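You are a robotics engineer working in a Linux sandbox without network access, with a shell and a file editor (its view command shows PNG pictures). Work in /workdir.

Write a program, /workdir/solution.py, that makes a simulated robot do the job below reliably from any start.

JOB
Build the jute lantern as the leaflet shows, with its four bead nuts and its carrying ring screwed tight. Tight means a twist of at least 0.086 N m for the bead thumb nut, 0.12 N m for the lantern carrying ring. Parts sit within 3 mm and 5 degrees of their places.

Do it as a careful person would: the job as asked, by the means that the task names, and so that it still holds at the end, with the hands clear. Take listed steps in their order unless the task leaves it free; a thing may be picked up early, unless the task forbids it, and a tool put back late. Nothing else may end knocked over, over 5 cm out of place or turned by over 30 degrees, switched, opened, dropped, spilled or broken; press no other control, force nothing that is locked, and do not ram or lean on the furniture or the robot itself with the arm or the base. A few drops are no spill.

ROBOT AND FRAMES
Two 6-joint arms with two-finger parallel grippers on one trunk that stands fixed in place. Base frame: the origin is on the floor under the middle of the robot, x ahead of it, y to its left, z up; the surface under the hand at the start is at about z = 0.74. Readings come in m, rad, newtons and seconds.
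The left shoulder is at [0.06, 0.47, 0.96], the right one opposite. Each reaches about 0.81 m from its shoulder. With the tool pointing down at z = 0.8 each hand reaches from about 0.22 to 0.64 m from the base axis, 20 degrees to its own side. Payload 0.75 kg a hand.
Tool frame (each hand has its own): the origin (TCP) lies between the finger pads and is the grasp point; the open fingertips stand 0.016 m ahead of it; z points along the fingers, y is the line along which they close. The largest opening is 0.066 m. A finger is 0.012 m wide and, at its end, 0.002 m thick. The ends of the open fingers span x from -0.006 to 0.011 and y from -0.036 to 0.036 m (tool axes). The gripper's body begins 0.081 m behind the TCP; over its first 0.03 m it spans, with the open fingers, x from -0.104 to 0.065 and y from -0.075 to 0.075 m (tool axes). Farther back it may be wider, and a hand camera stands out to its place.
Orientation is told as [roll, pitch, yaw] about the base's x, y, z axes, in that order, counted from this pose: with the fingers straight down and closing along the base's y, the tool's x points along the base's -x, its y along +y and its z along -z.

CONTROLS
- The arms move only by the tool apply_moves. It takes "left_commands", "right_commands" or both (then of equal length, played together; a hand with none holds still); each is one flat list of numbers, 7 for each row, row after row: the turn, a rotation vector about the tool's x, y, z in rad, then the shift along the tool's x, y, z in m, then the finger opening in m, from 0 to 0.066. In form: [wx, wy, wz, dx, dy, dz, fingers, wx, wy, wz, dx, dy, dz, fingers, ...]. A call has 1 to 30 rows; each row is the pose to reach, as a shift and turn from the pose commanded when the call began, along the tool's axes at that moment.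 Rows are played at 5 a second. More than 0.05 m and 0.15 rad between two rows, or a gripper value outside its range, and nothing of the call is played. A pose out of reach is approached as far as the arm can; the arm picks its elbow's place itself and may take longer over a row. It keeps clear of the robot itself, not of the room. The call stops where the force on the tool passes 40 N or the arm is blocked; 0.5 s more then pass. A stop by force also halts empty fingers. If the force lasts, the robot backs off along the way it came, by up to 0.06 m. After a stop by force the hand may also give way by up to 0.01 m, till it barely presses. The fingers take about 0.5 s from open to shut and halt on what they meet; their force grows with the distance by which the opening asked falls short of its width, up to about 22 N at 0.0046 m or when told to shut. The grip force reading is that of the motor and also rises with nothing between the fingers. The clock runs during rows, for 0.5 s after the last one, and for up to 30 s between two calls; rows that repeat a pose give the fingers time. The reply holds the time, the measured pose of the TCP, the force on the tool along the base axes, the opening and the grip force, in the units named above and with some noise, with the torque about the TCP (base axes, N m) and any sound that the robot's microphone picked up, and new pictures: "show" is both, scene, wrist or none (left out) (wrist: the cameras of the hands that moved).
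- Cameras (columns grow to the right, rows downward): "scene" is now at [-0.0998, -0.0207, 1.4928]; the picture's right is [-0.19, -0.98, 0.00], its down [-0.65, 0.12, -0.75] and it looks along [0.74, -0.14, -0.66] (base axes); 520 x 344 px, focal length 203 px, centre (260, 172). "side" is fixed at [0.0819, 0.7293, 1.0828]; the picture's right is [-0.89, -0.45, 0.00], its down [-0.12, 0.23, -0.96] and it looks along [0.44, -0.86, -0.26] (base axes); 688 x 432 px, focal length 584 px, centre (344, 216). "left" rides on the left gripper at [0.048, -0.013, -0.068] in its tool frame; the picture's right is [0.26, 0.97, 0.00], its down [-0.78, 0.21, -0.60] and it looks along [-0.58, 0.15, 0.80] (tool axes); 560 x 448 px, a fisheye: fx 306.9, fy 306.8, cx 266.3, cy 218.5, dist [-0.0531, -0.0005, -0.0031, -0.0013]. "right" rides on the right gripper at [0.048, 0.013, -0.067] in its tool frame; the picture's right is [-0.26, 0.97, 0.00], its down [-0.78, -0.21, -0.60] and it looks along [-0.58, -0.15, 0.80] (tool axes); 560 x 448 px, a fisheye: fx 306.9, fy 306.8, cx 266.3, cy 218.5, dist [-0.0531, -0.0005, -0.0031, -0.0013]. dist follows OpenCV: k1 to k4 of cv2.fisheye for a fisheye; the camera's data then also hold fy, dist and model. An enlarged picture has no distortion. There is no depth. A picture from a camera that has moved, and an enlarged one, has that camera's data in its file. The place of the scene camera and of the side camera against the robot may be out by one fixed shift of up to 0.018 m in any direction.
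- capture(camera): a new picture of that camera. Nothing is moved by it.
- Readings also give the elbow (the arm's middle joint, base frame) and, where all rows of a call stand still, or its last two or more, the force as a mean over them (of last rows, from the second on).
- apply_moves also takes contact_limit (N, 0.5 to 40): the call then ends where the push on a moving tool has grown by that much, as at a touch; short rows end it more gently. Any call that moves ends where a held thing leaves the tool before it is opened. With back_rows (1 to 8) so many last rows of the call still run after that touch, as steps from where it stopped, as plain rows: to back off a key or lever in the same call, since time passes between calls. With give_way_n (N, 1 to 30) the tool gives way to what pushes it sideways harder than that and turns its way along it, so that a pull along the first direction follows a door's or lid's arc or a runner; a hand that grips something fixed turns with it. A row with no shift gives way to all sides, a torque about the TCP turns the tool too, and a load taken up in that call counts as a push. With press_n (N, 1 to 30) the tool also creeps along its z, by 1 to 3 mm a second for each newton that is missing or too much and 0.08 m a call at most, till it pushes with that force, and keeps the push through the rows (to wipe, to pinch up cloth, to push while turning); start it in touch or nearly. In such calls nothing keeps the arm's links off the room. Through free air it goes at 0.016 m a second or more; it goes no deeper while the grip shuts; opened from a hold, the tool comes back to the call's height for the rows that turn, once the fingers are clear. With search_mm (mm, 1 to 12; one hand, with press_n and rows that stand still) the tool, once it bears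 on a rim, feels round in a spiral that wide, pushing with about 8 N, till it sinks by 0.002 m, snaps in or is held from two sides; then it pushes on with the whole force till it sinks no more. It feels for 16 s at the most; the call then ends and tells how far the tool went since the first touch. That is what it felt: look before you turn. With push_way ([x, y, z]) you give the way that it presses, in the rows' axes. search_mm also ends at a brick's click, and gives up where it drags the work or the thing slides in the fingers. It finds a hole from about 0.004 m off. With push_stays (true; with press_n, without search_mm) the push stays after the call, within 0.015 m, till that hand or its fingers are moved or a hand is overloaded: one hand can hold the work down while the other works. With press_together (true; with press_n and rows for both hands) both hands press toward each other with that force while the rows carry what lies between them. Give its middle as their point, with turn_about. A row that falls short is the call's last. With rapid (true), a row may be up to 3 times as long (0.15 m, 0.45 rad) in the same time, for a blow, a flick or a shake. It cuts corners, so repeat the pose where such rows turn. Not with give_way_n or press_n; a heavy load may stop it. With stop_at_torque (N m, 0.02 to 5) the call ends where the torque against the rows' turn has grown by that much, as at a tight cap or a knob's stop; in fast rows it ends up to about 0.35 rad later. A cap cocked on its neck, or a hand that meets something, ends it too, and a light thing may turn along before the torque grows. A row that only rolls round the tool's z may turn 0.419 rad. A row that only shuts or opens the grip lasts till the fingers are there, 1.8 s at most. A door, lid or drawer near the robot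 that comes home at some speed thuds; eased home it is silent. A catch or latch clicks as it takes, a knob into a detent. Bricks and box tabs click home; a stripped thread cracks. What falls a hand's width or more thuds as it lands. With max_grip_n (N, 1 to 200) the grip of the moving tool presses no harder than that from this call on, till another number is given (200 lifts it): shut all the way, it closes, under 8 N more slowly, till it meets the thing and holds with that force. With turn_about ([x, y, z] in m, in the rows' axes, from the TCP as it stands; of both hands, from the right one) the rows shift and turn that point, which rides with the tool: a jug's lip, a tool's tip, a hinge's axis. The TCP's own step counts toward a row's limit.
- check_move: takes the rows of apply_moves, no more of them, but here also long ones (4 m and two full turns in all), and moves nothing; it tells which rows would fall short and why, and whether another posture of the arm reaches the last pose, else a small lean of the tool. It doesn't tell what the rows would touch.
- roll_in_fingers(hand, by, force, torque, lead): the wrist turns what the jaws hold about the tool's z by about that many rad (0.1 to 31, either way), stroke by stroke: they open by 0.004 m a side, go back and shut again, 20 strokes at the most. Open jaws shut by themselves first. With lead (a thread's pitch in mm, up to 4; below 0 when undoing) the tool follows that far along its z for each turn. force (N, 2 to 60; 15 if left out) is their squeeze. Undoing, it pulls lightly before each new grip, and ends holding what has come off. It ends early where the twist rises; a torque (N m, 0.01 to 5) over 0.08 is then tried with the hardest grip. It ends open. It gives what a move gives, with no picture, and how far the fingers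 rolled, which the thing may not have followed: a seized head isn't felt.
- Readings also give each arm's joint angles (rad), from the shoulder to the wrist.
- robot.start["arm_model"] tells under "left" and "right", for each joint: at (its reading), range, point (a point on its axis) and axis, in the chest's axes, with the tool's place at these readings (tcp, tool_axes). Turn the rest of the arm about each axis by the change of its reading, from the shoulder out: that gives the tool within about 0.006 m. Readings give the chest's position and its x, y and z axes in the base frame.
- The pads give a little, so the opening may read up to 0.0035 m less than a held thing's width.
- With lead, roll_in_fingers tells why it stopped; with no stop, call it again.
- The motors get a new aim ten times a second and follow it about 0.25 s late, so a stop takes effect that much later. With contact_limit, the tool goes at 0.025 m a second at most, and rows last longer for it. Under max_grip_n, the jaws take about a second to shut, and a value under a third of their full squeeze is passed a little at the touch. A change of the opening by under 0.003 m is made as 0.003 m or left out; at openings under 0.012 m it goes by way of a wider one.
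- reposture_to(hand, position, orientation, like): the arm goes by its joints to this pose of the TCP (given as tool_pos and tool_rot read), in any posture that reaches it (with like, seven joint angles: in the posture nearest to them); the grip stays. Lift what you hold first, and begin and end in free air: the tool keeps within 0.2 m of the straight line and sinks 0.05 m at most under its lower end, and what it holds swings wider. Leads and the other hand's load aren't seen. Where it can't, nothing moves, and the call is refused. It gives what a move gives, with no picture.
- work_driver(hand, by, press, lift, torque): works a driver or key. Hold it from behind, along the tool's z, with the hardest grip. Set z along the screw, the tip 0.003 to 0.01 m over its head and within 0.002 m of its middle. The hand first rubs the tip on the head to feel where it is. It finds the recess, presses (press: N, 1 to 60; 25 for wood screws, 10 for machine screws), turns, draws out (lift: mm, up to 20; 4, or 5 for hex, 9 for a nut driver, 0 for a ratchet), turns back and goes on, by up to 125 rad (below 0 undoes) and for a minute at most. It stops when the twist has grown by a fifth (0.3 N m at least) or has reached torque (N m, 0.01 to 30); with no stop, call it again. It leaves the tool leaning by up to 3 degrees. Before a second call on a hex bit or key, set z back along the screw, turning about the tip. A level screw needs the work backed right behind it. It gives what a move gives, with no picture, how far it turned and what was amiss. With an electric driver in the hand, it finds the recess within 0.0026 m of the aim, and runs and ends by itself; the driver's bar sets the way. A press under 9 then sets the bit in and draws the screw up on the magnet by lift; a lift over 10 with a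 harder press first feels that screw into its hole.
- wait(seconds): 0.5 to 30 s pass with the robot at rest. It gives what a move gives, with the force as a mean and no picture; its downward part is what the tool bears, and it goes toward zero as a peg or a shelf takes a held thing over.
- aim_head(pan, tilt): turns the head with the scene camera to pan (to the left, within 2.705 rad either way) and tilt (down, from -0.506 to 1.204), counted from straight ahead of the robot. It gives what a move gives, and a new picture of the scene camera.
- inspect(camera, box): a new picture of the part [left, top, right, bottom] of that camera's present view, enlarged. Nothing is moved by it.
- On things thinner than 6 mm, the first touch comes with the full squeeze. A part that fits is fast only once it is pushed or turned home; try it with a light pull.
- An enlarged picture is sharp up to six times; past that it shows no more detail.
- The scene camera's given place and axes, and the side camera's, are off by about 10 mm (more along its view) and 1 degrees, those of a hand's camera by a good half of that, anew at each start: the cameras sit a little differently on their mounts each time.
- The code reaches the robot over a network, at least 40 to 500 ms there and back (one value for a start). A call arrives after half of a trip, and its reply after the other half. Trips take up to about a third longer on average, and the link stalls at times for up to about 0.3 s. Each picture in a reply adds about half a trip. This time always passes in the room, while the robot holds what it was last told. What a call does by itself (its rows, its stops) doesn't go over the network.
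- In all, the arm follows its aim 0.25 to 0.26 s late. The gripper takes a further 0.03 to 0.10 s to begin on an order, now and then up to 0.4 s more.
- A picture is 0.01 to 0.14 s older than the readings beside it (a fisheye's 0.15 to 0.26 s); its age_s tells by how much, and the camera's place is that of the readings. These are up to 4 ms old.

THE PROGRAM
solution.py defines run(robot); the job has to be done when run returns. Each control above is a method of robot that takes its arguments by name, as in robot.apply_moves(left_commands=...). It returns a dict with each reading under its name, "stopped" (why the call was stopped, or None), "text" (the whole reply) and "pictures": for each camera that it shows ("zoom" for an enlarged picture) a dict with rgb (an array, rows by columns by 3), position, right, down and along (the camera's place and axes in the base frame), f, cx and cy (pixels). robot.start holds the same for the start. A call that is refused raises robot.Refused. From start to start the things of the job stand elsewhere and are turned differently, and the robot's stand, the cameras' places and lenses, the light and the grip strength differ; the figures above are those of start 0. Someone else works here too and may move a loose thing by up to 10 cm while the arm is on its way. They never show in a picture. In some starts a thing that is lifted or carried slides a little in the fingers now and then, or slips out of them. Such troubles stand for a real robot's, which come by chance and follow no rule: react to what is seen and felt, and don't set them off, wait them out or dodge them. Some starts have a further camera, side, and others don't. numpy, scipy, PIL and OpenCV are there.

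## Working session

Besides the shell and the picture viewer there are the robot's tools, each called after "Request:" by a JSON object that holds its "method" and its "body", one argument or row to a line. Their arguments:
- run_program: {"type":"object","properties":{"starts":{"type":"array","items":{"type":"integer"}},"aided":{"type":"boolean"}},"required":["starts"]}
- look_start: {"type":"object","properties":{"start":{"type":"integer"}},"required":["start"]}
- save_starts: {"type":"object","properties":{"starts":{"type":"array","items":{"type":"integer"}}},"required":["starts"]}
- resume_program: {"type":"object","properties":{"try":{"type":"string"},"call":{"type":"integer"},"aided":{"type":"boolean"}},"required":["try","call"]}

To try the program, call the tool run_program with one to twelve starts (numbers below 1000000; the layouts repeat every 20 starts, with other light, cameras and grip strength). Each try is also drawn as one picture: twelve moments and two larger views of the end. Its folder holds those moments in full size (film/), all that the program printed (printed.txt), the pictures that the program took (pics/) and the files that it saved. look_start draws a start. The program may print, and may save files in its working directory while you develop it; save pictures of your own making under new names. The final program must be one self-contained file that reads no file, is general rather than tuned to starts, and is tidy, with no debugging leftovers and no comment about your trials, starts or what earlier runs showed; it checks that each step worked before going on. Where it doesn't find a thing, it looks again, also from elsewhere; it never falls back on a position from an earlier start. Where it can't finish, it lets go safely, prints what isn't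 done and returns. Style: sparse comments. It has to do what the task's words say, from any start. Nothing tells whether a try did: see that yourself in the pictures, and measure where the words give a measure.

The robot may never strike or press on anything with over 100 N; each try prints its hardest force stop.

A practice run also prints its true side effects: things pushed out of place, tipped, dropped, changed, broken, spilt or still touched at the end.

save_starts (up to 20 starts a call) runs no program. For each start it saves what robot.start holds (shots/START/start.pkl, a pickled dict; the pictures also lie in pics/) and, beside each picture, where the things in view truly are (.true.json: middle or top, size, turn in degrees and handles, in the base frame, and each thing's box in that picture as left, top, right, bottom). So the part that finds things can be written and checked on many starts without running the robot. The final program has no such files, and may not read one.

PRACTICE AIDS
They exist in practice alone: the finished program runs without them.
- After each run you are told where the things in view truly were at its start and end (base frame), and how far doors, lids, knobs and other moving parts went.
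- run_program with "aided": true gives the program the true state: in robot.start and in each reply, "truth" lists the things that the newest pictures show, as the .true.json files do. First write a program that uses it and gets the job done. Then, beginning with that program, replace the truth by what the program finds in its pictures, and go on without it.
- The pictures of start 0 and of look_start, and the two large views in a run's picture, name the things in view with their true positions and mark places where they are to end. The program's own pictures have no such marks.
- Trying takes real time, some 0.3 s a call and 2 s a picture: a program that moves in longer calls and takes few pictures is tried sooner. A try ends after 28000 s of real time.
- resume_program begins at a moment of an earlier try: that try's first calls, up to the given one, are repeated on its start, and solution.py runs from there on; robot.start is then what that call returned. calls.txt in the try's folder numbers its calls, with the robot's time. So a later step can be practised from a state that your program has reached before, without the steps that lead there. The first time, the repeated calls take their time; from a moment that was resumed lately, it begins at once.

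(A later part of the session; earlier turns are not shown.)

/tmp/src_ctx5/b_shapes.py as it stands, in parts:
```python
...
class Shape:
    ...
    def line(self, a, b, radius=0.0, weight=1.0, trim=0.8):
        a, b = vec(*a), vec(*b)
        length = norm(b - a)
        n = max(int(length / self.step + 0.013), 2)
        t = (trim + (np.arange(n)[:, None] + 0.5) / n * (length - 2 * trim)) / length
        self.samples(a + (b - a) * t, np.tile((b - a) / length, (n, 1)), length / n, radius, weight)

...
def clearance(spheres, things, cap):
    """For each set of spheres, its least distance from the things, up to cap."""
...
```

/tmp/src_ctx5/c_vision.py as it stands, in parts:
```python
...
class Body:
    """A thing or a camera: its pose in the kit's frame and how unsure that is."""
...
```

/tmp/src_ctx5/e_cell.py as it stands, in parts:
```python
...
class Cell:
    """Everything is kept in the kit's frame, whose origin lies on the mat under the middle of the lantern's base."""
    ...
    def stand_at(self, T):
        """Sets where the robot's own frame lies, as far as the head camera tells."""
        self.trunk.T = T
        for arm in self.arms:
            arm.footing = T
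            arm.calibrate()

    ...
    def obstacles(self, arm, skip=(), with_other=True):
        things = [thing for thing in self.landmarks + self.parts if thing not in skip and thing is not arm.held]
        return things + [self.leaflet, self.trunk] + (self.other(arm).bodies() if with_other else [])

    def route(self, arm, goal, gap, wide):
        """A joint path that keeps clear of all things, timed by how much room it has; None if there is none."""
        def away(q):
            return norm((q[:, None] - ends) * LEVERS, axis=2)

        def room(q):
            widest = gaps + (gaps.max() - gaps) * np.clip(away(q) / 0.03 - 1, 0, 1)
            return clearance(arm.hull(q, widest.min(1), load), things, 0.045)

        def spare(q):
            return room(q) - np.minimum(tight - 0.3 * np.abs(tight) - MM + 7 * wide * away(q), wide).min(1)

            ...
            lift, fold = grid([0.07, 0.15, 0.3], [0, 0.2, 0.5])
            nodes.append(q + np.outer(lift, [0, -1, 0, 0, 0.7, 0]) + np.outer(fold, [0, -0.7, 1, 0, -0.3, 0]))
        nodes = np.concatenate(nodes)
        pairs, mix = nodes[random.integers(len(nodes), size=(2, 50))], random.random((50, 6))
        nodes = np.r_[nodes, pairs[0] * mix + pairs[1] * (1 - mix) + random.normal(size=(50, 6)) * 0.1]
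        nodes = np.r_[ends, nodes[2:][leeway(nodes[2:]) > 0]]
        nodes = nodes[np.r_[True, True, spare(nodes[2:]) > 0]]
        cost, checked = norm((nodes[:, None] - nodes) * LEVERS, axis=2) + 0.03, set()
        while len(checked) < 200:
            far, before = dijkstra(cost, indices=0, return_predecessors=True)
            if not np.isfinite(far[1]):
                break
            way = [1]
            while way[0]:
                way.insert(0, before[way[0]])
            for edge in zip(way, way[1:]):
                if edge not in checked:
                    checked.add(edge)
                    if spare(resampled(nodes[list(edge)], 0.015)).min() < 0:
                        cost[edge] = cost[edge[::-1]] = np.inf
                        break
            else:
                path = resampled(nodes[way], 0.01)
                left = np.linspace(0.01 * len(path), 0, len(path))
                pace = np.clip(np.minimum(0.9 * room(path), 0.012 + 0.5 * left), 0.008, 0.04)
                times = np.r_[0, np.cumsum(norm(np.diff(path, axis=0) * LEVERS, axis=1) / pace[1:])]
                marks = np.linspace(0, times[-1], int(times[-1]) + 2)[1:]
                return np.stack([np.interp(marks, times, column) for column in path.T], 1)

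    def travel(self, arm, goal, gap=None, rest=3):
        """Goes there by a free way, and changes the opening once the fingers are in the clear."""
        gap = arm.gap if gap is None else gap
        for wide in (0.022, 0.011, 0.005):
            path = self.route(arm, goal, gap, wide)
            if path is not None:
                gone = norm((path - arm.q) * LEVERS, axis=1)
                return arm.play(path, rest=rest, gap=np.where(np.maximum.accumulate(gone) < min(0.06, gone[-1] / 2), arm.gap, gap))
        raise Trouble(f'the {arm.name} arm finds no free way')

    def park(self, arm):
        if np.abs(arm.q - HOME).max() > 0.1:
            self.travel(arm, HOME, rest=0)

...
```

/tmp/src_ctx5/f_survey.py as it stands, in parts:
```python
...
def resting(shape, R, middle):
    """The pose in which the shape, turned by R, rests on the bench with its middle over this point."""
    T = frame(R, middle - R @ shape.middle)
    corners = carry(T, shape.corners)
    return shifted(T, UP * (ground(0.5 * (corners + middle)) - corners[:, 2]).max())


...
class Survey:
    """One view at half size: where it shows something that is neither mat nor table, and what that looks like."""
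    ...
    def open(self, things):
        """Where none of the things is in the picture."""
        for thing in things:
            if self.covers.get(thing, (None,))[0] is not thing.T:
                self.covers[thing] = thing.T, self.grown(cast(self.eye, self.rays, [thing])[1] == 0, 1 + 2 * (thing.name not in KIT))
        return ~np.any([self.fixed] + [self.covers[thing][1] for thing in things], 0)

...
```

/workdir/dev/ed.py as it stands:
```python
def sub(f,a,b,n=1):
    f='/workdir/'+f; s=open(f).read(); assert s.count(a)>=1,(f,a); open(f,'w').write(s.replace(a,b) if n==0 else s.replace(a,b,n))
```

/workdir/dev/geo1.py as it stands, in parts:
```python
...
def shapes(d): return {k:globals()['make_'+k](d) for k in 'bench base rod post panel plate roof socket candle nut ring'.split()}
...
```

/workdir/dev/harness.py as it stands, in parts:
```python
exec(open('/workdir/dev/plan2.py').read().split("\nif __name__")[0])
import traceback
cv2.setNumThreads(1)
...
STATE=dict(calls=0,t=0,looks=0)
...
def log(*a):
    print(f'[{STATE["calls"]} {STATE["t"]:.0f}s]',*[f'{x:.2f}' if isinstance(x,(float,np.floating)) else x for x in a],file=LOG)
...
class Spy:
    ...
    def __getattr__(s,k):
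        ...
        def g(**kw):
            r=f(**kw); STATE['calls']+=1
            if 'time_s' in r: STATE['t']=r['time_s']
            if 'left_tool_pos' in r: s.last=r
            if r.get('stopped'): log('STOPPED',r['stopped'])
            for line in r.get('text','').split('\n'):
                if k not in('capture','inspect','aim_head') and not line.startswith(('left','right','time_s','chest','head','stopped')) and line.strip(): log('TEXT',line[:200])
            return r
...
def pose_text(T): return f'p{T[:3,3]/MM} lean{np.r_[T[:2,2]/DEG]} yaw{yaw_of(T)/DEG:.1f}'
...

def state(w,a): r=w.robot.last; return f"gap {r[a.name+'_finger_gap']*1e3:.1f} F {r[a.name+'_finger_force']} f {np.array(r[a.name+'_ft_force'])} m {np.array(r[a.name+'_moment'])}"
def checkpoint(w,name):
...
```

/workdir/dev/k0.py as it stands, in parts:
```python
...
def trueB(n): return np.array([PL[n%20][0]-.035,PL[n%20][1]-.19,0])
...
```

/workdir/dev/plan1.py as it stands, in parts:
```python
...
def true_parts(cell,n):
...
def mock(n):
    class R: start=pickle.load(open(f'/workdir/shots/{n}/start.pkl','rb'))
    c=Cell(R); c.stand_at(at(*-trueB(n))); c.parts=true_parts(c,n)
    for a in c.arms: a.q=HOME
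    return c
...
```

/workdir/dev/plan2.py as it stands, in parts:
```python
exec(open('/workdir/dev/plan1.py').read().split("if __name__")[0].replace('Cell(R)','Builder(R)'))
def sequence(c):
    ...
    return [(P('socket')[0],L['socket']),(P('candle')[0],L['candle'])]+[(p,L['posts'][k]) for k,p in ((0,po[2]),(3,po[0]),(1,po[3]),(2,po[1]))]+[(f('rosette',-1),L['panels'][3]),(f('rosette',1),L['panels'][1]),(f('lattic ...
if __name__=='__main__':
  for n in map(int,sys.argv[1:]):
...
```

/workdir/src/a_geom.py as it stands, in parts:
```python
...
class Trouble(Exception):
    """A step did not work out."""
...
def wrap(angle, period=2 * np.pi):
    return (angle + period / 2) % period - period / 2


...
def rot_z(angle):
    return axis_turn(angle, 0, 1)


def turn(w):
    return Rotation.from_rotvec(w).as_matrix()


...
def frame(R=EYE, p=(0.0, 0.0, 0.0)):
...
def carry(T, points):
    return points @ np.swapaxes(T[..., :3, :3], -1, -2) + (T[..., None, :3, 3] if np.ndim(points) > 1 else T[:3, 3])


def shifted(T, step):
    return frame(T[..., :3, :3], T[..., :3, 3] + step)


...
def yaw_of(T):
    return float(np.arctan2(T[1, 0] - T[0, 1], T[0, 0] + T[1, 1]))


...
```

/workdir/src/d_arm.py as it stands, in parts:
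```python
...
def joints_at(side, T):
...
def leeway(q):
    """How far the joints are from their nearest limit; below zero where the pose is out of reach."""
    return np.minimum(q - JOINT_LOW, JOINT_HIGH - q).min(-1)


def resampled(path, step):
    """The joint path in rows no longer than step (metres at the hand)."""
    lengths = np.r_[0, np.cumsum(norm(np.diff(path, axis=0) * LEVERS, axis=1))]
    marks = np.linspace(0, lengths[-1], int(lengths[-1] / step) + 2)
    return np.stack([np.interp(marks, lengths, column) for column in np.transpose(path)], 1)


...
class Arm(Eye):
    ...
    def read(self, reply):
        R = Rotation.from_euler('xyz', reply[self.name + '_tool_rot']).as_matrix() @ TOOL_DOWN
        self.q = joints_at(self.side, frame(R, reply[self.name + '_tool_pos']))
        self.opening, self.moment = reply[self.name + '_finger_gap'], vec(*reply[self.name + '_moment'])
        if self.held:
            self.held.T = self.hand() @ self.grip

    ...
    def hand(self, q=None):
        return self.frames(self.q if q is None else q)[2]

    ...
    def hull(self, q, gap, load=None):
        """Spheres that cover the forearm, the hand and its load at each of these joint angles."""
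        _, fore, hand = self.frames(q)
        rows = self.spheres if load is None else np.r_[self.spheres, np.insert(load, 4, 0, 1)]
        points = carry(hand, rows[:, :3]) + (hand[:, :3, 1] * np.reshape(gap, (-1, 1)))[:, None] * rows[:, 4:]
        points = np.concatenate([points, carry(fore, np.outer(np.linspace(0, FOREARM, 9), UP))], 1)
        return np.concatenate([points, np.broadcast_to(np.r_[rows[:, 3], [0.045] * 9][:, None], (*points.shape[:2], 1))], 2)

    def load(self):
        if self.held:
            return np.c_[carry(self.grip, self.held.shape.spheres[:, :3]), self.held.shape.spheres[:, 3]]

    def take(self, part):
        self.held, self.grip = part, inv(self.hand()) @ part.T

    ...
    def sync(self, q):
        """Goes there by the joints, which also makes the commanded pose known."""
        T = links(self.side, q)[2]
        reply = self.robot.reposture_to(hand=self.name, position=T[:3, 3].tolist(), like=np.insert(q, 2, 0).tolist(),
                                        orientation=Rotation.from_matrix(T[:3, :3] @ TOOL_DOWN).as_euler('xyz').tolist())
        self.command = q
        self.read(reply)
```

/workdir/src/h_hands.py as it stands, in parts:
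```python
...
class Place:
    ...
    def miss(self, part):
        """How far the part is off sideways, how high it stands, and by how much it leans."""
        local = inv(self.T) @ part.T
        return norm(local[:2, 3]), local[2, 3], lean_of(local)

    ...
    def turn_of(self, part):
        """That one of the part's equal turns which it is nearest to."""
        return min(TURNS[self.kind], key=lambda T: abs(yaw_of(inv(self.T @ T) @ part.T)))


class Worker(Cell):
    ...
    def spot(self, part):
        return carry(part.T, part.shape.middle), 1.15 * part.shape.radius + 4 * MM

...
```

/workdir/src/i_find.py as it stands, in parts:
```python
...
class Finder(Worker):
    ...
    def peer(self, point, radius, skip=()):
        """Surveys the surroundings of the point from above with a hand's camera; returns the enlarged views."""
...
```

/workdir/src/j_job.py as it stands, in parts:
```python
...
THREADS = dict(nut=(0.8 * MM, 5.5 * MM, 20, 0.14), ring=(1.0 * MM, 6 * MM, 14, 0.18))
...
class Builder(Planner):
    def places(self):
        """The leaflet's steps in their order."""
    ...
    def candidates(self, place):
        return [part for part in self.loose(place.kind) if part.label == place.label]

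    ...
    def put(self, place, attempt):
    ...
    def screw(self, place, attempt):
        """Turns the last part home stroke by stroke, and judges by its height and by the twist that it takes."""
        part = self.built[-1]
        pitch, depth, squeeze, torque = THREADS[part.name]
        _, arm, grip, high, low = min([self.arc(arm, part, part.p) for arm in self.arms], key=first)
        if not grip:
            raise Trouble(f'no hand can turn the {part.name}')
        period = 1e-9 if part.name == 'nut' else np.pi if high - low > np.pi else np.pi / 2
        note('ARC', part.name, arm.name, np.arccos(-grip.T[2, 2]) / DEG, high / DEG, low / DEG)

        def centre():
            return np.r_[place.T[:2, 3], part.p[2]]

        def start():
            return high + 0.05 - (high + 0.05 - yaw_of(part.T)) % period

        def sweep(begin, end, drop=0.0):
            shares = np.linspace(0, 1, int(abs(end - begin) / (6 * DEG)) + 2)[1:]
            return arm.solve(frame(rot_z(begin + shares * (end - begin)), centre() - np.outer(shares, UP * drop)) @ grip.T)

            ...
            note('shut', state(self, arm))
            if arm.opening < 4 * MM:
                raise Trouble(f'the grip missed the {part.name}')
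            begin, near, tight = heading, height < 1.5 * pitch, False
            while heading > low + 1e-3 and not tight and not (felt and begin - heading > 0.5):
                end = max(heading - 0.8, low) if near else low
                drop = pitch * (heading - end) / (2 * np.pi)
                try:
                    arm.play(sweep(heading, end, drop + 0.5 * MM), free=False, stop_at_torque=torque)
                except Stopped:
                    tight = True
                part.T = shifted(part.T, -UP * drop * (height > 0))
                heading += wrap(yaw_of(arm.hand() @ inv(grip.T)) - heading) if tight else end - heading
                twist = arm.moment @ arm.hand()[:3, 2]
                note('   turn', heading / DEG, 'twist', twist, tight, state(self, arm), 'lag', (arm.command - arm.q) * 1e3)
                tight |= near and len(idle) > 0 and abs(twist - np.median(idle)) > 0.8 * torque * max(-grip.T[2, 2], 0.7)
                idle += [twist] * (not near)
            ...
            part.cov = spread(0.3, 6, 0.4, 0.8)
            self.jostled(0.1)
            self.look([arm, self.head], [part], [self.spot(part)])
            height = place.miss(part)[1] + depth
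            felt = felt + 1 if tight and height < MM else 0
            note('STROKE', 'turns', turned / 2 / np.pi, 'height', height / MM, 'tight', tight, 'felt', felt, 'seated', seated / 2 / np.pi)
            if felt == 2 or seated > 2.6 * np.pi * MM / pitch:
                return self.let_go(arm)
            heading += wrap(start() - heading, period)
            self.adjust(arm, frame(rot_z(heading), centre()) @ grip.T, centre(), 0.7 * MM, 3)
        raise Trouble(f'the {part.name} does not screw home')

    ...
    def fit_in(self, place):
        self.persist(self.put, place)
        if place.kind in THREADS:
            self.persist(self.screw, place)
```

```bash
cd /workdir; cat dev/t_find.py; cat dev/data.py; time python3 dev/t_find.py -v 2>&1 | grep -i -E "ring|candle|^[0-9]" | cut -c1-150 | head -70
```

```text
exec(open('/workdir/dev/data.py').read())
class MockEye:
    def __init__(s,V): s.V=V
    def close_up(s,cam,p,r):
        d=[np.abs(v.project(p)[0]/v.lens.size-.5).max() for v in s.V]
        return [s.V[np.argmin(d)]] if min(d)<.43 else []
VERB='-v' in sys.argv
if not VERB: note=lambda *a:None
ims=[]
for n in [int(a) for a in sys.argv[1:] if a.isdigit()] or SET:
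    w,V=load_views(n); true=true_parts(w,n); w.parts=[]; w.last_seen={}; pose_arms(w,V[0]); t=time.process_time()
    w.leaflet=Body('leaflet',at(.16,0,0),make_leaflet()); w.find_leaflet([v for v in V if v.tag=='half']); note(pose_text(w.leaflet.T))
    w.survey(MockEye([v for v in V if v.tag=='head']),[v for v in V if v.tag=='half'])
    def report(parts):
        o=[]
        for p in parts:
            c=[q for q in true if q.name==p.name]
            if not c: o.append(f'ring{(p.p/MM).round()} lean{lean_of(p.T)/DEG:.0f}'); continue
            m=lambda b:carry(b.T,b.shape.middle)
            q=min(c,key=lambda q:norm(m(q)-m(p))); d=norm(m(q)-m(p))/MM
            le=abs(min(lean_of(p.T),np.pi-lean_of(p.T))-min(lean_of(q.T),np.pi-lean_of(q.T)))/DEG
            ya=abs(wrap(yaw_of(p.T)-yaw_of(q.T),np.pi/2))/DEG if p.name in('plate','roof','post') else 0
            if d>2.5 or le>6 or ya>3 or (p.name=='panel' and (p.label=='rosette')!=(q.label=='rosette')): o.append(f'{p.name}{(p.p/MM).round()} d{d:.1f} l{le:.0f} y{ya:.0f}')
        return '; '.join(o)
    print(n,f'{time.process_time()-t:.1f}s missing',w.missing(),report(w.parts),'postyaw',[round(yaw_of(p.T)/DEG) for p in sorted(P(w,'post'),key=lambda p:p.p[1])])
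    hv=[v for v in V if v.tag in('right','left')]
    for i,v in enumerate(hv):
        if v.lens.dist is None: continue
        pose_arms(w,v); had=list(w.parts); w.survey(MockEye([x for x in hv[i+1:i+2] if x.lens.dist is None] or [v]),[v])
        new=[p for p in w.parts if p not in had]; gone=[p.name for p in had if p not in w.parts]
        if new or gone: print('    view',i,'gone',gone,'new',[p.name for p in new],report(new))
    for p in w.loose():
        if p.name in('panel','plate'): continue
        c=carry(p.T,p.shape.middle); vs=[]
        for v in V:
            pose_arms(w,v); o=[t for t in w.things() if t is not p]; pts=c+.7*p.shape.radius*np.r_[circle(8),[UP]]*[1,1,1] if p.name!='post' else c+np.outer([-.02,.02,.05],UP)
            if v.tag!='half' and v.lens.shows(v.project(pts),3).all(): vs.append((w.in_sight(v.camera.p,pts,o)**3*v.lens.f[0]/norm(v.camera.p-c),v))
        hand=[x for x in vs if x[1].tag!='head' and x[0]>700]; head=[x for x in vs if x[1].tag=='head' and x[0]>300]
        if not hand: continue
        use=[max(x,key=lambda x:x[0])[1] for x in(hand,head) if x]; pose_arms(w,use[0]); sh=w.study(p,use,4)
        r=report([p])
        if r or sh<.6: print('    examined',p.name,len(use),round(sh,2),r)
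    print('    postyaw',[round(yaw_of(p.T)/DEG) for p in sorted(P(w,'post'),key=lambda p:p.p[1])])
    if w.missing(): print('    STILL',w.missing())
    for r in P(w,'ring'):
        best=max([v for v in V if v.lens.dist is None],key=lambda v:(pose_arms(w,v),len(visible_edges(v,w.things(),[r],4)['X']))[1]); pose_arms(w,best)
        u=best.project(carry(r.T,r.shape.middle))[0]; k=200/(2.6*r.shape.radius*best.lens.f[0]/norm(best.camera.p-r.p))
        ims.append(cv2.getRectSubPix(overlay(best,w.things(),[r],scale=k),(220,220),tuple(u*k)))
if ims: sheet(ims,'/tmp/a.jpg',5)
exec(open('/workdir/dev/harness.py').read())
def load_pic(f):
    d=json.load(open(f[:-4]+'.json')); d['rgb']=cv2.imread(f)[...,::-1].copy(); return d
def load_ck(f):
    S={k:m(DIM) for k,m in MAKERS.items()}
    class Un(pickle.Unpickler):
        def persistent_load(self,p): return S[p[1]] if p[0]=='shape' else globals()[p[1]]
    w,st=Un(open(f,'rb')).load(); w.grips=make_grips(w.shapes); return w
def head_set(run):
    n=int(run.split('start')[1]); c=mock(n); fs=sorted(glob.glob(f'/workdir/runs/{run}/pics/*zoom.png'))[:3]
    pic=load_pic([f for f in sorted(glob.glob(f'/workdir/runs/{run}/pics/*scene.png'))][1])
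    cam=Body('scene',shifted(given_pose(pic),-trueB(n)),cov=spread(1,1,15,15))
    fit([View(pic,cam)],c.things(),[cam],c.landmarks+c.parts,starts=64,rounds=6)
    return c,pic,cam,fs
SET=[41,45,46,47,48,49,51,53,54,55]
def load_views(n):
    out=[]
    for tag,rgb,l,T,q,o in pickle.load(open(f'/workdir/runs/015_start{n}/views.pkl','rb')):
        v=View.__new__(View); v.lens=Lens.__new__(Lens); vars(v.lens).update(l); v.rgb=rgb; v.levels={}
        v.camera=Body(tag,T,cov=spread(.01,.01,.1,.1)); v.tag,v.q,v.o=tag,q,o; out.append(v)
    w=load_ck(glob.glob(f'/workdir/runs/015_start{n}/ck_0*')[0])
    return w,out
def pose_arms(w,v):
    for a,q,o in zip(w.arms,v.q,v.o): a.q,a.opening=q,o
def hand_view(w,f):
    pic=load_pic(f); arm=[a for a in w.arms if f.endswith(a.name+'.png')][0]
    arm.q=joints_at(arm.side,given_pose(pic)@inv(arm.given_mount)); return View(pic,arm.camera()),arm
def ortho(v,x0,x1,y0,y1,z,k=4):
    x,y=np.meshgrid(np.arange(x1,x0,-1/k),np.arange(y1,y0,-1/k),indexing='ij')
    uv=v.project(np.c_[x.ravel(),y.ravel(),0*x.ravel()+z]*MM).reshape(*x.shape,2).astype(np.float32); im=cv2.remap(v.rgb,uv,None,cv2.INTER_CUBIC)
    for a in range(x0+(-x0)%20,x1,20): cv2.putText(im,str(a),(0,int((x1-a)*k)),0,.35,(255,255,0)); im[min(int((x1-a)*k),len(im)-1),::6]=255
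    for a in range(y0+(-y0)%20,y1,20): cv2.putText(im,str(a),(int((y1-a)*k),10),0,.35,(255,255,0)); im[::6,min(int((y1-a)*k),im.shape[1]-1)]=255
    return im
[0 0s] FOUND candle 0.82 0.76 1.00 p[ -74.99 -377.72   -0.22] lean[-0.6   0.66] yaw0.0
[0 0s] FOUND ring 0.35 0.63 1.00 p[-171.28 -397.95   13.84] lean[54.31 16.05] yaw115.5
[0 0s] FOUND ring 0.74 0.64 1.00 p[-136.31 -376.47   11.34] lean[ -6.74 -51.29] yaw-6.7
41 6.8s missing [] nut[-197.  307.    1.] d2.7 l2 y0; ring[-136. -376.   11.] lean115 postyaw [180, 90, -179, 91]
    examined ring 2 0.71 ring[-140. -374.   16.] lean115
[0 0s] FOUND candle 0.78 0.57 0.37 p[  38.79 -323.74   -0.12] lean[-0.32  0.41] yaw-0.0
[0 0s] FOUND ring 0.75 0.75 1.00 p[ -60.5  -354.06   12.12] lean[-13.15 -54.07] yaw-16.7
45 5.3s missing ['nut'] ring[ -61. -354.   12.] lean104 postyaw [179, 90, 180, 91]
    examined ring 2 0.76 ring[ -63. -352.   15.] lean105
[0 0s] FOUND candle 0.83 0.47 0.45 p[ 122.46 -314.99   -0.3 ] lean[-0.48  0.39] yaw-0.0
[0 0s] FOUND ring 0.79 0.83 1.00 p[-186.08 -288.24   10.97] lean[ 49.12 -27.34] yaw61.3
46 5.3s missing ['nut'] ring[-186. -288.   11.] lean101 postyaw [180, 90, -178, 91]
    examined ring 2 0.79 ring[-188. -287.   14.] lean101
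[0 0s] FOUND candle 0.54 0.55 0.91 p[ 152.05 -274.97   -9.41] lean[0.52 1.24] yaw-0.0
[0 0s] FOUND ring 0.82 0.83 1.00 p[-144.56 -288.65   12.53] lean[-31.45 -46.41] yaw-34.3
47 5.9s missing ['socket'] candle[ 152. -275.   -9.] d6.8 l18 y0; ring[-145. -289.   13.] lean102 postyaw [180, 90, 179, 90]
[0 0s] FOUND candle 0.83 0.71 1.00 p[ 127.55 -283.8    -0.25] lean[-0.59  0.51] yaw0.1
[0 0s] FOUND ring 0.78 0.68 1.00 p[ -74.05 -407.89    9.93] lean[-8.99 56.58] yaw-170.0
48 5.9s missing [] nut[-198.  -66.    1.] d2.9 l3 y0; ring[ -74. -408.   10.] lean91 postyaw [180, 90, -178, 92]
    examined ring 2 0.72 ring[ -69. -411.    4.] lean90
[0 0s] FOUND candle 0.84 0.90 1.00 p[-128.9  -261.03   -0.26] lean[-0.75  0.54] yaw0.1
49 5.9s missing ['ring'] socket[-92. 398.  -5.] d3.4 l0 y0 postyaw [179, 90, -179, 91]
    STILL ['ring']
[0 0s] FOUND candle 0.80 0.49 0.96 p[ -21.83 -413.21   -9.42] lean[-0.45  0.42] yaw0.0
[0 0s] FOUND ring 0.45 0.61 0.91 p[ 100.9  -423.48    5.41] lean[ 49.44 -26.54] yaw61.7
51 5.5s missing [] ring[ 101. -423.    5.] lean102 postyaw [179, 90, 178, 91]
[0 0s] GONE ring [ 100.9  -423.48    5.41] 1.00 0.49
[0 0s] FOUND ring 0.75 0.60 1.00 p[ 127.77 -435.61    0.96] lean[-2.67 57.2 ] yaw-178.9
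    view 6 gone ['ring'] new ['ring'] ring[ 128. -436.    1.] lean88
    examined ring 1 0.75 ring[ 128. -436.    0.] lean88
[0 0s] FOUND candle 0.88 0.63 1.00 p[-156.89 -411.81  -10.74] lean[-0.57  0.7 ] yaw-0.0
[0 0s] FOUND ring 0.84 0.80 1.00 p[ -70.06 -277.91   13.97] lean[-13.19 -54.54] yaw-13.9
53 5.8s missing ['nut'] socket[-104.  389.   -3.] d3.6 l1 y0; ring[ -70. -278.   14.] lean102 postyaw [179, 90, -180, 91]
    examined ring 2 0.71 ring[ -71. -278.   14.] lean102
[0 0s] FOUND candle 0.80 0.91 0.96 p[ -97.9  -259.89   -0.2 ] lean[-0.85  0.45] yaw-0.0
54 5.8s missing ['socket', 'ring'] nut[-198. -287.    0.] d3.4 l2 y0 postyaw [180, 90, -178, 91]
[0 0s] FOUND ring 0.76 0.82 1.00 p[  38.89 -359.08   13.71] lean[-1.59 56.1 ] yaw-178.2
    view 4 gone [] new ['ring'] ring[  39. -359.   14.] lean102
    examined ring 1 0.76 ring[  39. -359.   13.] lean102
[0 0s] FOUND candle 0.78 0.56 1.00 p[ 154.63 -296.86    9.46] lean[57.22 -2.41] yaw87.5
[0 0s] FOUND ring 0.42 0.45 1.00 p[-144.1  -409.23    4.37] lean[50.03 26.65] yaw125.5
[0 0s] FOUND ring 0.72 0.66 1.00 p[-113.94 -394.03   12.5 ] lean[-56.7  -3. ] yaw-114.4
55 6.3s missing [] ring[-114. -394.   13.] lean98 postyaw [180, 89, -180, 91]
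    examined ring 2 0.69 ring[-112. -392.   14.] lean109
real	3m8.325s
user	3m6.925s
sys	0m1.204s
```

```bash
cd /workdir; cat > dev/mock.py <<'E'
"""Kinematic dry run of the whole job: python3 dev/mock.py [-v] [-kinds] layouts"""
exec(open('/workdir/dev/harness.py').read())
VERB='-v' in sys.argv
RINGS={1:(-140,-374,-7,-51),5:(-63,-352,-13,-54),6:(-188,-287,49,-27),7:(-145,-289,-31,-46),8:(-69,-411,-9,56),11:(128,-436,-3,57),13:(-71,-278,-13,-54),14:(39,-359,-2,56),15:(-112,-392,-57,-3),9:(30,-345,-2,56)}
OUT=[]
def note(*a):
    if VERB and a[0] not in('insert','shut','   turn','STROKE','grip'): log(*a)
    if a[0]=='PLAN': OUT.append(f'{a[3]and a[3][:3]}{a[4]and a[4][0].upper()}{a[2]:.1f}')
    if a[0]=='TROUBLE': OUT.append(f'!!{a[1]}')
    if a[0]=='ARC': OUT.append(f'arc{a[2][0].upper()}{a[4]-a[5]:.0f}@{a[3]:.0f}')
state=lambda *a:''
class Fake:
    class Refused(Exception): pass
    def __init__(s,n): s.start=pickle.load(open(f'/workdir/shots/{n%20}/start.pkl','rb')); s.T={}; s.gap=dict(left=OPEN,right=OPEN); s.low=1
    def reply(s,stopped=None):
        r=dict(stopped=stopped)
        for k,T in s.T.items(): r.update({k+'_tool_pos':T[:3,3],k+'_tool_rot':Rotation.from_matrix(T[:3,:3]@TOOL_DOWN).as_euler('xyz'),k+'_finger_gap':s.gap[k],k+'_moment':[0,0,0]})
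        return r
    def reposture_to(s,hand,position,orientation,like):
        s.T[hand]=frame(Rotation.from_euler('xyz',orientation).as_matrix()@TOOL_DOWN,position); return s.reply()
    def apply_moves(s,left_commands=None,right_commands=None,**o):
        k='left' if left_commands else 'right'; rows=np.reshape(left_commands or right_commands,(-1,7)); arm=[a for a in s.w.arms if a.name==k][0]
        assert len(rows)<=30 and rows[:,6].min()>=0 and rows[:,6].max()<=OPEN+1e-9
        P=s.T[k]@frame(turn(rows[:,:3]),rows[:,3:6]); STATE['t']+=.2*len(rows)+.9; STATE['calls']+=1
        if 'stop_at_torque' in o and s.place.miss(s.w.built[-1])[1]+THREADS[s.place.kind][1]<1e-5: return s.reply('stopped; now the measured')
        s.T[k]=P[-1]; s.gap[k]=max(rows[-1,6],arm.hold.width-MM if arm.hold else 0)
        q=joints_at(arm.side,P); skip=[p for p in s.w.parts if arm.hold and norm(carry(p.T,p.shape.middle)-arm.hand()[:3,3])<.07 and p.name==s.place.kind]
        s.low=min(s.low,clearance(arm.hull(q,np.maximum(rows[:,6],s.gap[k])),s.w.obstacles(arm,skip),.01).min())
        return s.reply()
Arm.trail=lambda self,q,way:np.zeros(6)
def look(self,eyes,subjects=(),*a,**k):
    STATE['t']+=1.5; self.quality=1; return [(1,100)]*len(subjects)
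Cell.look=look
Finder.scan=lambda self:[self.park(a) for a in self.arms]
Finder.survey=lambda *a:None
def examine(self,part):
    self.views=[0]; self.peer(*self.spot(part),[part]); return part
Finder.examine=examine
_insert=Worker.insert
def insert(self,arm,place,goal):
    part=arm.held; _insert(self,arm,place,goal); part.T=place.T@place.turn_of(part); arm.take(part)
Worker.insert=insert
Survey.bare=lambda s,p,t:np.ones(len(p),bool)
def setup(n):
    R=Fake(n); w=Builder(R); R.w=w; w.stand_at(at(*-trueB(n))); w.parts=true_parts(w,n); w.overviews=[Survey.__new__(Survey)]
    for p in w.parts:
        if p.name!='panel': p.label=None
    x,y,a,b=RINGS.get(n%20) or list(RINGS.values())[n%10]; Rr=rot_z(np.arctan2(b,a)+np.pi/2)@RING_LYING; sh=w.shapes['ring']
    w.parts.append(Body('ring',resting(sh,Rr,vec(x,y,0)*MM+Rr@sh.middle),sh))
    for a in w.arms: a.sync(HOME)
    return w,R
if __name__=='__main__':
  only=[a[2:] for a in sys.argv if a.startswith('--')]
  for n in [int(a) for a in sys.argv[1:] if a.isdigit()]:
    w,R=setup(n); t0=time.process_time(); STATE['t']=0; line=[]
    for place in w.places():
        R.place=place; OUT.clear(); R.low=1; t=STATE['t']
        try:
            if only and place.kind not in only: raise Trouble('skip')
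            w.persist=lambda step,place:step(place,1)
            w.fit_in(place)
        except Trouble as e:
            if str(e)!='skip': OUT.append(f'FAIL({e})')
            for a in w.arms:
                a.held=a.hold=None; a.sync(HOME)
            if not w.built or w.built[-1].name!=place.kind or norm(w.built[-1].p-place.T[:3,3])>.02:
                c=w.candidates(place); p=min(c,key=lambda p:norm(p.p-place.T[:3,3])); p.T=shifted(place.T,-UP*THREADS.get(place.kind,[0,0])[1]); w.built.append(p)
        if OUT: line.append(f"{place.kind[:3]}: {' '.join(o for i,o in enumerate(OUT) if not i or o!=OUT[i-1])}"+(f' low{R.low/MM:.1f}' if R.low<.5*MM else '')+(f" {STATE['t']-t:.0f}s" if STATE['t']-t>200 else ''))
    print(n,f"{STATE['t']:.0f}s cpu{time.process_time()-t0:.0f} |",' | '.join(line),flush=True)
E
python3 - <<'E'
import re
s=open('/workdir/dev/harness.py').read()
s=s.replace("""exec(open('/workdir/dev/plan2.py').read().split("\\nif __name__")[0])""","""exec(open('/workdir/dev/plan1.py').read().split("if __name__")[0].replace('Cell(R)','Builder(R)'))""")
open('/workdir/dev/harness.py','w').write(s)
E
head -2 dev/harness.py; time python3 dev/mock.py 10
```

```text
exec(open('/workdir/dev/plan1.py').read().split("if __name__")[0].replace('Cell(R)','Builder(R)'))
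import traceback
10 3093s cpu33 | soc: picL2.0 setL2.0 picR0.7 insR0.6 | can: picR0.2 insR0.0 | pos: picR0.1 insR0.1 | pos: picR0.1 insR0.1 | pos: picR0.1 insR0.1 | pos: picR0.1 insR0.1 | pan: picR0.0 insR0.0 | pan: picR1.7 insR1.4 low-1.0 | pan: picR0.0 insR0.0 | pan: picL2.1 hanL2.0 insR0.1 | pla: picR0.2 insR0.1 | nut: picR0.6 insR0.1 arcR216@0 407s | nut: picR0.6 insR0.1 arcR216@0 396s | nut: picR0.6 insR0.1 arcR216@0 386s | nut: picR0.6 insR0.1 arcR216@0 384s | roo: picR0.0 insR0.0 | rin: picR0.4 insR0.2 arcR216@0 391s
real	0m34.062s
user	0m33.889s
sys	0m0.156s
```

```bash
cd /workdir; sed -i 's|int(abs(end - begin) / (6 \* DEG)) + 2|int(abs(end - begin) / (7.8 * DEG)) + 2|' src/j_job.py; (timeout 560 python3 dev/mock.py 1 8 0 15 3 7 4 5 > /tmp/p1.txt 2>&1 &); timeout 560 python3 dev/mock.py 16 6 9 14 17 18 13 11 > /tmp/p2.txt 2>&1; while pgrep -f mock.py >/dev/null; do sleep 3; done; cat /tmp/p1.txt /tmp/p2.txt | sed -E 's/pos: picR0\.[0-3] insR0\.[0-3] \| //g; s/pan: picR0\.[0-3] insR0\.[0-3] \| //g'
```

```text
1 3250s cpu28 | soc: NoneNoneinf FAIL(no hand can bring the socket to its place) | can: NoneNoneinf FAIL(no hand can bring the candle to its place) | pos: picL2.7 insL2.7 | pos: picR1.3 insR1.0 | pos: picR0.4 insR0.4 | pos: picL1.5 setL1.4 picR0.2 insR0.1 | pan: NoneNoneinf FAIL(no hand can bring the panel to its place) | pan: picL1.6 insL1.5 low-1.0 | pan: picR1.8 insR1.7 low-1.0 | pan: picL2.2 hanL2.1 insR0.3 | pla: picL0.5 insL0.4 | nut: picL1.4 insL0.4 arcL40@40 695s | nut: picR1.6 insR0.2 arcR100@40 440s | nut: picL1.4 insL0.3 arcL112@40 419s | nut: picR2.5 insR1.7 arcR160@20 367s | roo: picR0.2 insR0.1 | rin: picR0.3 insR0.2 arcR92@40 435s
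8 2899s cpu40 | soc: picL4.0 setL3.9 picR2.5 insR2.5 | can: picR2.5 setR1.9 picR0.7 insR0.7 | pos: picR2.0 insR2.0 | pos: picR0.6 insR0.6 | pos: picR0.7 insR0.6 | pos: picR0.4 insR0.3 | pan: NoneNoneinf FAIL(no hand can bring the panel to its place) | pan: picL2.1 hanL2.0 insR0.1 | pan: picR0.5 insR0.4 | pan: picL2.3 hanL2.0 insR0.1 | pla: picL1.4 insL0.7 low-0.2 | nut: picR1.0 insR0.3 arcR80@40 492s | nut: picR1.3 insR0.1 arcR116@30 413s | nut: picR1.1 insR0.2 arcR136@30 FAIL(the right arm does not reach that far) | nut: picR0.9 insR0.1 arcR216@0 348s | roo: picR0.1 insR0.1 | rin: picR0.8 insR0.8 arcR116@40 418s
0 2776s cpu35 | soc: picL3.6 setL3.6 picR2.3 insR2.1 | can: picR0.6 insR0.6 | pos: picL1.1 insL0.8 | pos: picR0.4 insR0.3 | pos: picL0.2 insL0.2 | pan: picR0.7 insR0.7 | pan: picL0.5 insL0.5 | pan: picL0.6 insL0.5 | pla: picL0.3 insL0.2 | nut: picR1.0 insR0.3 arcR84@40 466s | nut: picR1.1 insR0.2 arcR132@30 FAIL(the right arm does not reach that far) | nut: picL1.0 insL0.1 arcR132@30 376s | nut: picR0.6 insR0.1 arcR216@0 350s | roo: picR0.1 insR0.1 | rin: picR0.4 insR0.2 arcR124@40 425s
15 2725s cpu29 | soc: picL3.6 setL3.6 picR2.3 insR2.1 | can: NoneNoneinf FAIL(no hand can bring the candle to its place) | pos: picL1.1 insL0.8 | pos: picR0.4 insR0.3 | pos: picL0.2 insL0.2 | pan: picR0.7 insR0.7 | pan: picL0.5 insL0.5 | pan: picL0.6 insL0.5 | pla: picL0.3 insL0.2 | nut: picR1.1 insR0.3 arcR84@40 468s | nut: picR1.1 insR0.2 arcR132@30 FAIL(the right arm does not reach that far) | nut: picL1.0 insL0.1 arcR132@30 384s | nut: picR0.7 insR0.1 arcR216@0 367s | roo: picR0.1 insR0.1 | rin: picR1.7 insR0.8 arcR124@40 417s
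3 2897s cpu40 | soc: picR2.0 setR1.7 picR0.4 insR0.4 | can: picR0.1 insR0.0 | pan: picL2.1 hanL2.0 insR0.1 | pan: picL2.1 hanL2.0 insR0.1 | pla: picR0.3 insR0.1 | nut: picR0.8 insR0.1 arcR160@20 370s | nut: picR0.6 insR0.1 arcR216@0 359s | nut: picR0.6 insR0.1 arcR212@0 342s | nut: picR0.6 insR0.1 arcR212@0 337s | roo: picR0.0 insR0.0 | rin: picR0.9 insR0.8 arcR212@0 333s
7 2941s cpu46 | soc: picL3.5 setL2.3 picR0.4 insR0.4 | can: picR0.6 insR0.3 | pan: picL2.1 hanL2.0 insR0.1 | pan: picL2.1 hanL2.0 insR0.1 | pla: picR0.3 insR0.1 | nut: picR0.8 insR0.1 arcR160@20 369s | nut: picR0.7 insR0.1 arcR216@0 376s | nut: picR0.8 insR0.1 arcR212@0 344s | nut: picR1.0 insR0.1 arcR212@0 347s | roo: picR0.0 insR0.0 | rin: picR0.9 insR0.8 arcR212@0 334s
4 2972s cpu35 | soc: picL2.0 setL1.9 picR0.5 insR0.4 | can: picR0.7 insR0.3 | pos: picR0.6 insR0.6 | pan: picL0.5 insL0.5 | pan: picL2.1 hanL2.0 insR0.1 | pla: picL0.3 insL0.2 | nut: picR1.0 insR0.1 arcR140@30 389s | nut: picR0.6 insR0.1 arcR212@0 345s | nut: picR0.6 insR0.1 arcR216@0 339s | nut: picR0.6 insR0.1 arcR216@0 342s | roo: picR0.0 insR0.0 | rin: picR0.8 insR0.8 arcR160@10 420s
5 3036s cpu36 | soc: picL2.0 setL2.0 picR0.5 insR0.5 | can: picR0.3 insR0.1 | pos: picR0.6 insR0.5 | pan: picL2.0 hanL2.0 insR0.1 | pan: picL2.1 hanL2.0 insR0.1 | pla: picR0.7 insR0.3 | nut: picR1.1 insR0.2 arcR136@30 392s | nut: picR0.6 insR0.1 arcR212@0 337s | nut: picR0.9 insR0.1 arcR216@0 362s | nut: picR3.0 insR1.5 arcR216@0 353s | roo: picR0.0 insR0.0 | rin: picR0.8 insR0.8 arcR156@20 413s
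16 2781s cpu35 | soc: picL2.8 setL2.6 FAIL(the left arm finds no free way) | can: picR0.2 insR0.2 | pos: picR1.2 insR1.2 | pan: picR1.1 insR0.7 | pan: picL2.1 hanL2.0 insR0.1 | pan: picL2.3 hanL2.1 insR0.3 | pla: picL1.9 hanL1.6 insR0.2 | nut: picR0.8 insR0.2 arcR108@40 428s | nut: picR1.0 insR0.1 arcR144@30 FAIL(the right arm does not reach that far) | nut: picR1.2 insR0.1 arcR160@10 373s | nut: picR2.0 insR1.2 arcR216@0 364s | roo: picR0.1 insR0.1 | rin: picR0.8 insR0.8 arcR128@30 422s
6 3059s cpu45 | soc: picL2.0 setL2.0 picR0.6 insR0.6 | can: picR0.3 insR0.1 | pos: picR1.2 insR1.2 | pan: picR0.5 insR0.4 | pan: picL1.6 insL1.5 low-1.0 | pan: picL2.1 hanL2.0 insR0.1 | pla: picL0.5 insL0.3 | nut: picR1.3 insR0.2 arcR116@40 421s | nut: picR0.8 insR0.1 arcR156@20 367s | nut: picL1.6 insL0.2 arcR164@10 359s | nut: picR2.7 insR1.9 arcR216@0 361s | roo: picR0.1 insR0.0 | rin: picR0.8 insR0.8 arcR140@30 417s
9 3025s cpu42 | soc: picL2.3 setL2.1 picR0.5 insR0.5 | can: picR0.1 insR0.1 | pos: picR0.6 insR0.5 | pan: picL2.0 hanL2.0 insR0.1 | pan: picL2.1 hanL2.0 insR0.1 | pla: picR0.7 insR0.3 | nut: picR1.1 insR0.2 arcR136@30 392s | nut: picR0.6 insR0.1 arcR212@0 344s | nut: picR0.6 insR0.1 arcR216@0 337s | nut: picR2.8 insR1.6 arcR216@0 369s | roo: picR0.0 insR0.0 | rin: picR0.9 insR0.8 arcR156@20 413s
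14 2927s cpu32 | soc: NoneNoneinf FAIL(no hand can bring the socket to its place) | can: picR0.1 insR0.1 | pos: picR1.2 insR1.2 | pan: picR0.5 insR0.4 | pan: picL1.6 insL1.5 low-1.0 | pan: picL2.1 hanL2.0 insR0.1 | pla: picL0.5 insL0.3 | nut: picR0.8 insR0.2 arcR116@40 413s | nut: picR0.8 insR0.1 arcR156@20 364s | nut: picR0.8 insR0.1 arcR164@10 351s | nut: picR2.8 insR2.0 arcR216@0 372s | roo: picR0.1 insR0.0 | rin: picR1.3 insR0.8 arcR140@30 421s
17 2862s cpu28 | soc: picL0.9 insL0.9 | can: picR0.6 insR0.6 | pos: picL0.3 insL0.2 | pos: picL0.1 insL0.1 | pan: picL0.5 insL0.5 | pan: picL0.1 insL0.1 | pla: picL0.1 insL0.0 | nut: picL1.0 insL0.1 arcL144@30 369s | nut: picR1.1 insR0.2 arcR136@30 381s | nut: picL0.8 insL0.1 arcL212@0 365s | nut: picR0.6 insR0.1 arcR216@0 338s | roo: picR0.1 insR0.1 | rin: picR1.3 insR0.8 arcL128@40 410s
18 2873s cpu40 | soc: picL2.1 setL2.0 picR0.4 insR0.4 | can: picR0.1 insR0.0 | pan: picL1.6 insL1.6 low-1.0 | pan: picL2.1 hanL2.0 insR0.1 | pla: picR0.3 insR0.1 | nut: picR0.8 insR0.1 arcR176@10 363s | nut: picR0.6 insR0.1 arcR216@0 352s | nut: picR0.6 insR0.1 arcR212@0 342s | nut: picR0.6 insR0.1 arcR212@0 334s | roo: picR0.0 insR0.0 | rin: picR1.5 insR1.2 arcR212@0 340s
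13 2917s cpu35 | soc: picL2.5 setL2.3 FAIL(the left arm finds no free way) | can: picR0.1 insR0.1 | pos: picR0.6 insR0.5 | pan: picL2.0 hanL2.0 insR0.1 | pan: picL2.1 hanL2.0 insR0.1 | pla: picR0.7 insR0.3 | nut: picR1.1 insR0.2 arcR136@30 386s | nut: picR0.6 insR0.1 arcR212@0 346s | nut: picR1.2 insR0.1 arcR216@0 356s | nut: picR2.5 insR1.7 arcR216@0 354s | roo: picR0.0 insR0.0 | rin: picR0.8 insR0.8 arcR156@20 413s
11 2881s cpu32 | soc: picL2.0 setL2.0 picR0.7 insR0.6 | can: picR0.1 insR0.0 | pan: picR1.7 insR1.4 low-1.0 | pan: picL2.1 hanL2.0 insR0.1 | pla: picR0.2 insR0.1 | nut: picR0.6 insR0.1 arcR216@0 349s | nut: picR0.6 insR0.1 arcR216@0 360s | nut: picR0.6 insR0.1 arcR216@0 348s | nut: picR0.6 insR0.1 arcR216@0 359s | roo: picR0.0 insR0.0 | rin: picR0.9 insR0.8 arcR216@0 343s
```

```bash
cd /workdir; python3 - <<'E'
exec(open('/workdir/dev/ed.py').read())
sub('src/j_job.py',"return high + 0.05 - (high + 0.05 - yaw_of(part.T)) % period","return min(high + 0.2 - (high + 0.2 - yaw_of(part.T)) % period, high)")
sub('src/j_job.py',"period = 1e-9 if part.name == 'nut' else np.pi if high - low > np.pi else np.pi / 2","period = 0.1 if part.name == 'nut' else np.pi if high - low > np.pi else np.pi / 2")
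sub('src/j_job.py',"heading += wrap(start() - heading, period)","heading = min(heading + wrap(yaw_of(part.T) - heading, period), high) if part.name == 'ring' else high")
E
cat > /tmp/t1.py <<'E'
import sys; sys.argv=['x']
exec(open('/workdir/dev/mock.py').read().split("if __name__=='__main__'")[0])
w,R=setup(0)
for place in w.places():
    R.place=place
    if place.kind=='nut' and place.T[1,3]<0:
        try: w.put(place,1); w.screw(place,1)
        except Trouble: traceback.print_exc(); a=w.arms[0]; print(a.q,leeway(a.q)); print(OUT)
        break
    c=w.candidates(place); p=min(c,key=lambda p:norm(p.p-place.T[:3,3])); p.T=shifted(place.T,-UP*THREADS.get(place.kind,[0,0])[1]); w.built.append(p)
E
python3 /tmp/t1.py 2>&1 | tail -20
```

```text
(no output)
```

```bash
cd /workdir; cat > /tmp/t1.py <<'E'
import sys; N=[int(a) for a in sys.argv[1:]]; sys.argv=['x']
exec(open('/workdir/dev/mock.py').read().split("if __name__=='__main__'")[0])
for n in N:
  w,R=setup(n)
  for place in w.places():
    R.place=place; print(n,'socket at',P(w,'socket')[0].p/MM)
    try: w.put(place,1)
    except Trouble as e:
        a=w.arms[1]; print(e,a.q,leeway(a.q),OUT,pose_text(a.hand()),a.hold.width,a.hand()[:3,2])
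        for t in w.obstacles(a):
            c=clearance(a.hull(a.q[None],a.opening,a.load()),[t],.03)[0]; c2=clearance(a.hull(a.q[None],a.opening),[t],.03)[0]
            if c<.03: print(t.name,t.p/MM,c/MM,c2/MM)
        tb=sys.exc_info()[2]
        while tb.tb_next: tb=tb.tb_next; print(tb.tb_frame.f_code.co_name,end=' ')
        g=tb.tb_frame.f_locals['goal']; print(g,leeway(g),pose_text(a.hand(g)))
        for t in w.obstacles(a):
            c=clearance(a.hull(g[None],a.opening,a.load()),[t],.03)[0]
            if c<.03: print('  goal',t.name,t.p/MM,c/MM)
    break
E
python3 /tmp/t1.py 16 13 2>&1 | tail -30
```

```text
16 socket at [-114.  383.    0.]
the left arm finds no free way [ 0.91  0.67  1.71 -0.96  1.15  2.3 ] 0.5095161885399906 ['picL2.8', 'setL2.6'] p[-119.56  377.24   60.13] lean[30.04 31.11] yaw46.0 0.05 [ 0.52  0.54 -0.66]
put fetch set_down travel [ 1.1   1.1   0.89 -0.15  0.3   0.18] 0.08369833638441393 p[-164.    -23.07   42.13] lean[ 21.62 -37.45] yaw-60.0
  goal bench [0. 0. 0.] 16.5
13 socket at [-106.  388.    0.]
the left arm finds no free way [ 0.9   0.65  1.67 -0.68  1.27  2.38] 0.5294849219853708 ['picL2.8', 'setL2.6', 'picL2.5', 'setL2.3'] p[-108.84  382.19   61.01] lean[16.81 34.46] yaw64.0 0.05 [ 0.29  0.6  -0.74]
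put fetch set_down travel [ 1.13  1.11  0.8  -0.12  0.5   0.17] 0.07076689346331233 p[-133.23  -24.4    43.01] lean[ 19.17 -33.2 ] yaw-60.0
  goal bench [0. 0. 0.] 16.500000000000124
```

```bash
cd /workdir; cat >> /tmp/t1.py <<'E'
  for t in w.obstacles(a): 
      pass
  import inspect
  src=open('/workdir/src/e_cell.py').read()
  src=src[src.index('    def route('):src.index('    def travel(')].replace("        while len(checked) < 200:","        print(tight/MM,len(nodes),[(spare(resampled(nodes[[0,k]],.015)).min()>0)*1 for k in range(2,len(nodes))].count(1),[(spare(resampled(nodes[[1,k]],.015)).min()>0)*1 for k in range(2,len(nodes))].count(1))\n        while len(checked) < 2000:").replace("                path = resampled(nodes[way], 0.01)","                print('checked',len(checked),way); path = resampled(nodes[way], 0.01)")
  import textwrap; exec(textwrap.dedent(src))
  for wide in (.022,.011,.005): route(w,a,g,a.gap,wide)
E
python3 /tmp/t1.py 16 13 2>&1 | tail -30
```

```text
16 socket at [-114.  383.    0.]
the left arm finds no free way [ 0.91  0.67  1.71 -0.96  1.15  2.3 ] 0.5095161885399906 ['picL2.8', 'setL2.6'] p[-119.56  377.24   60.13] lean[30.04 31.11] yaw46.0 0.05 [ 0.52  0.54 -0.66]
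put fetch set_down travel [ 1.1   1.1   0.89 -0.15  0.3   0.18] 0.08369833638441393 p[-164.    -23.07   42.13] lean[ 21.62 -37.45] yaw-60.0
  goal bench [0. 0. 0.] 16.5
[34.5 16.5] 88 44 23
checked 345 [np.int32(0), np.int32(62), np.int32(79), np.int32(31), 1]
[34.5 16.5] 92 49 36
checked 286 [np.int32(0), np.int32(63), np.int32(82), 1]
[34.5 16.5] 95 52 46
checked 209 [np.int32(0), np.int32(17), np.int32(49), 1]
13 socket at [-106.  388.    0.]
the left arm finds no free way [ 0.9   0.65  1.67 -0.68  1.27  2.38] 0.5294849219853708 ['picL2.8', 'setL2.6', 'picL2.5', 'setL2.3'] p[-108.84  382.19   61.01] lean[16.81 34.46] yaw64.0 0.05 [ 0.29  0.6  -0.74]
put fetch set_down travel [ 1.13  1.11  0.8  -0.12  0.5   0.17] 0.07076689346331233 p[-133.23  -24.4    43.01] lean[ 19.17 -33.2 ] yaw-60.0
  goal bench [0. 0. 0.] 16.500000000000124
[30.86 16.5 ] 83 40 31
checked 311 [np.int32(0), np.int32(14), np.int32(52), 1]
[30.86 16.5 ] 91 50 39
checked 286 [np.int32(0), np.int32(65), np.int32(54), 1]
[30.86 16.5 ] 92 53 41
checked 288 [np.int32(0), np.int32(13), np.int32(54), 1]
```

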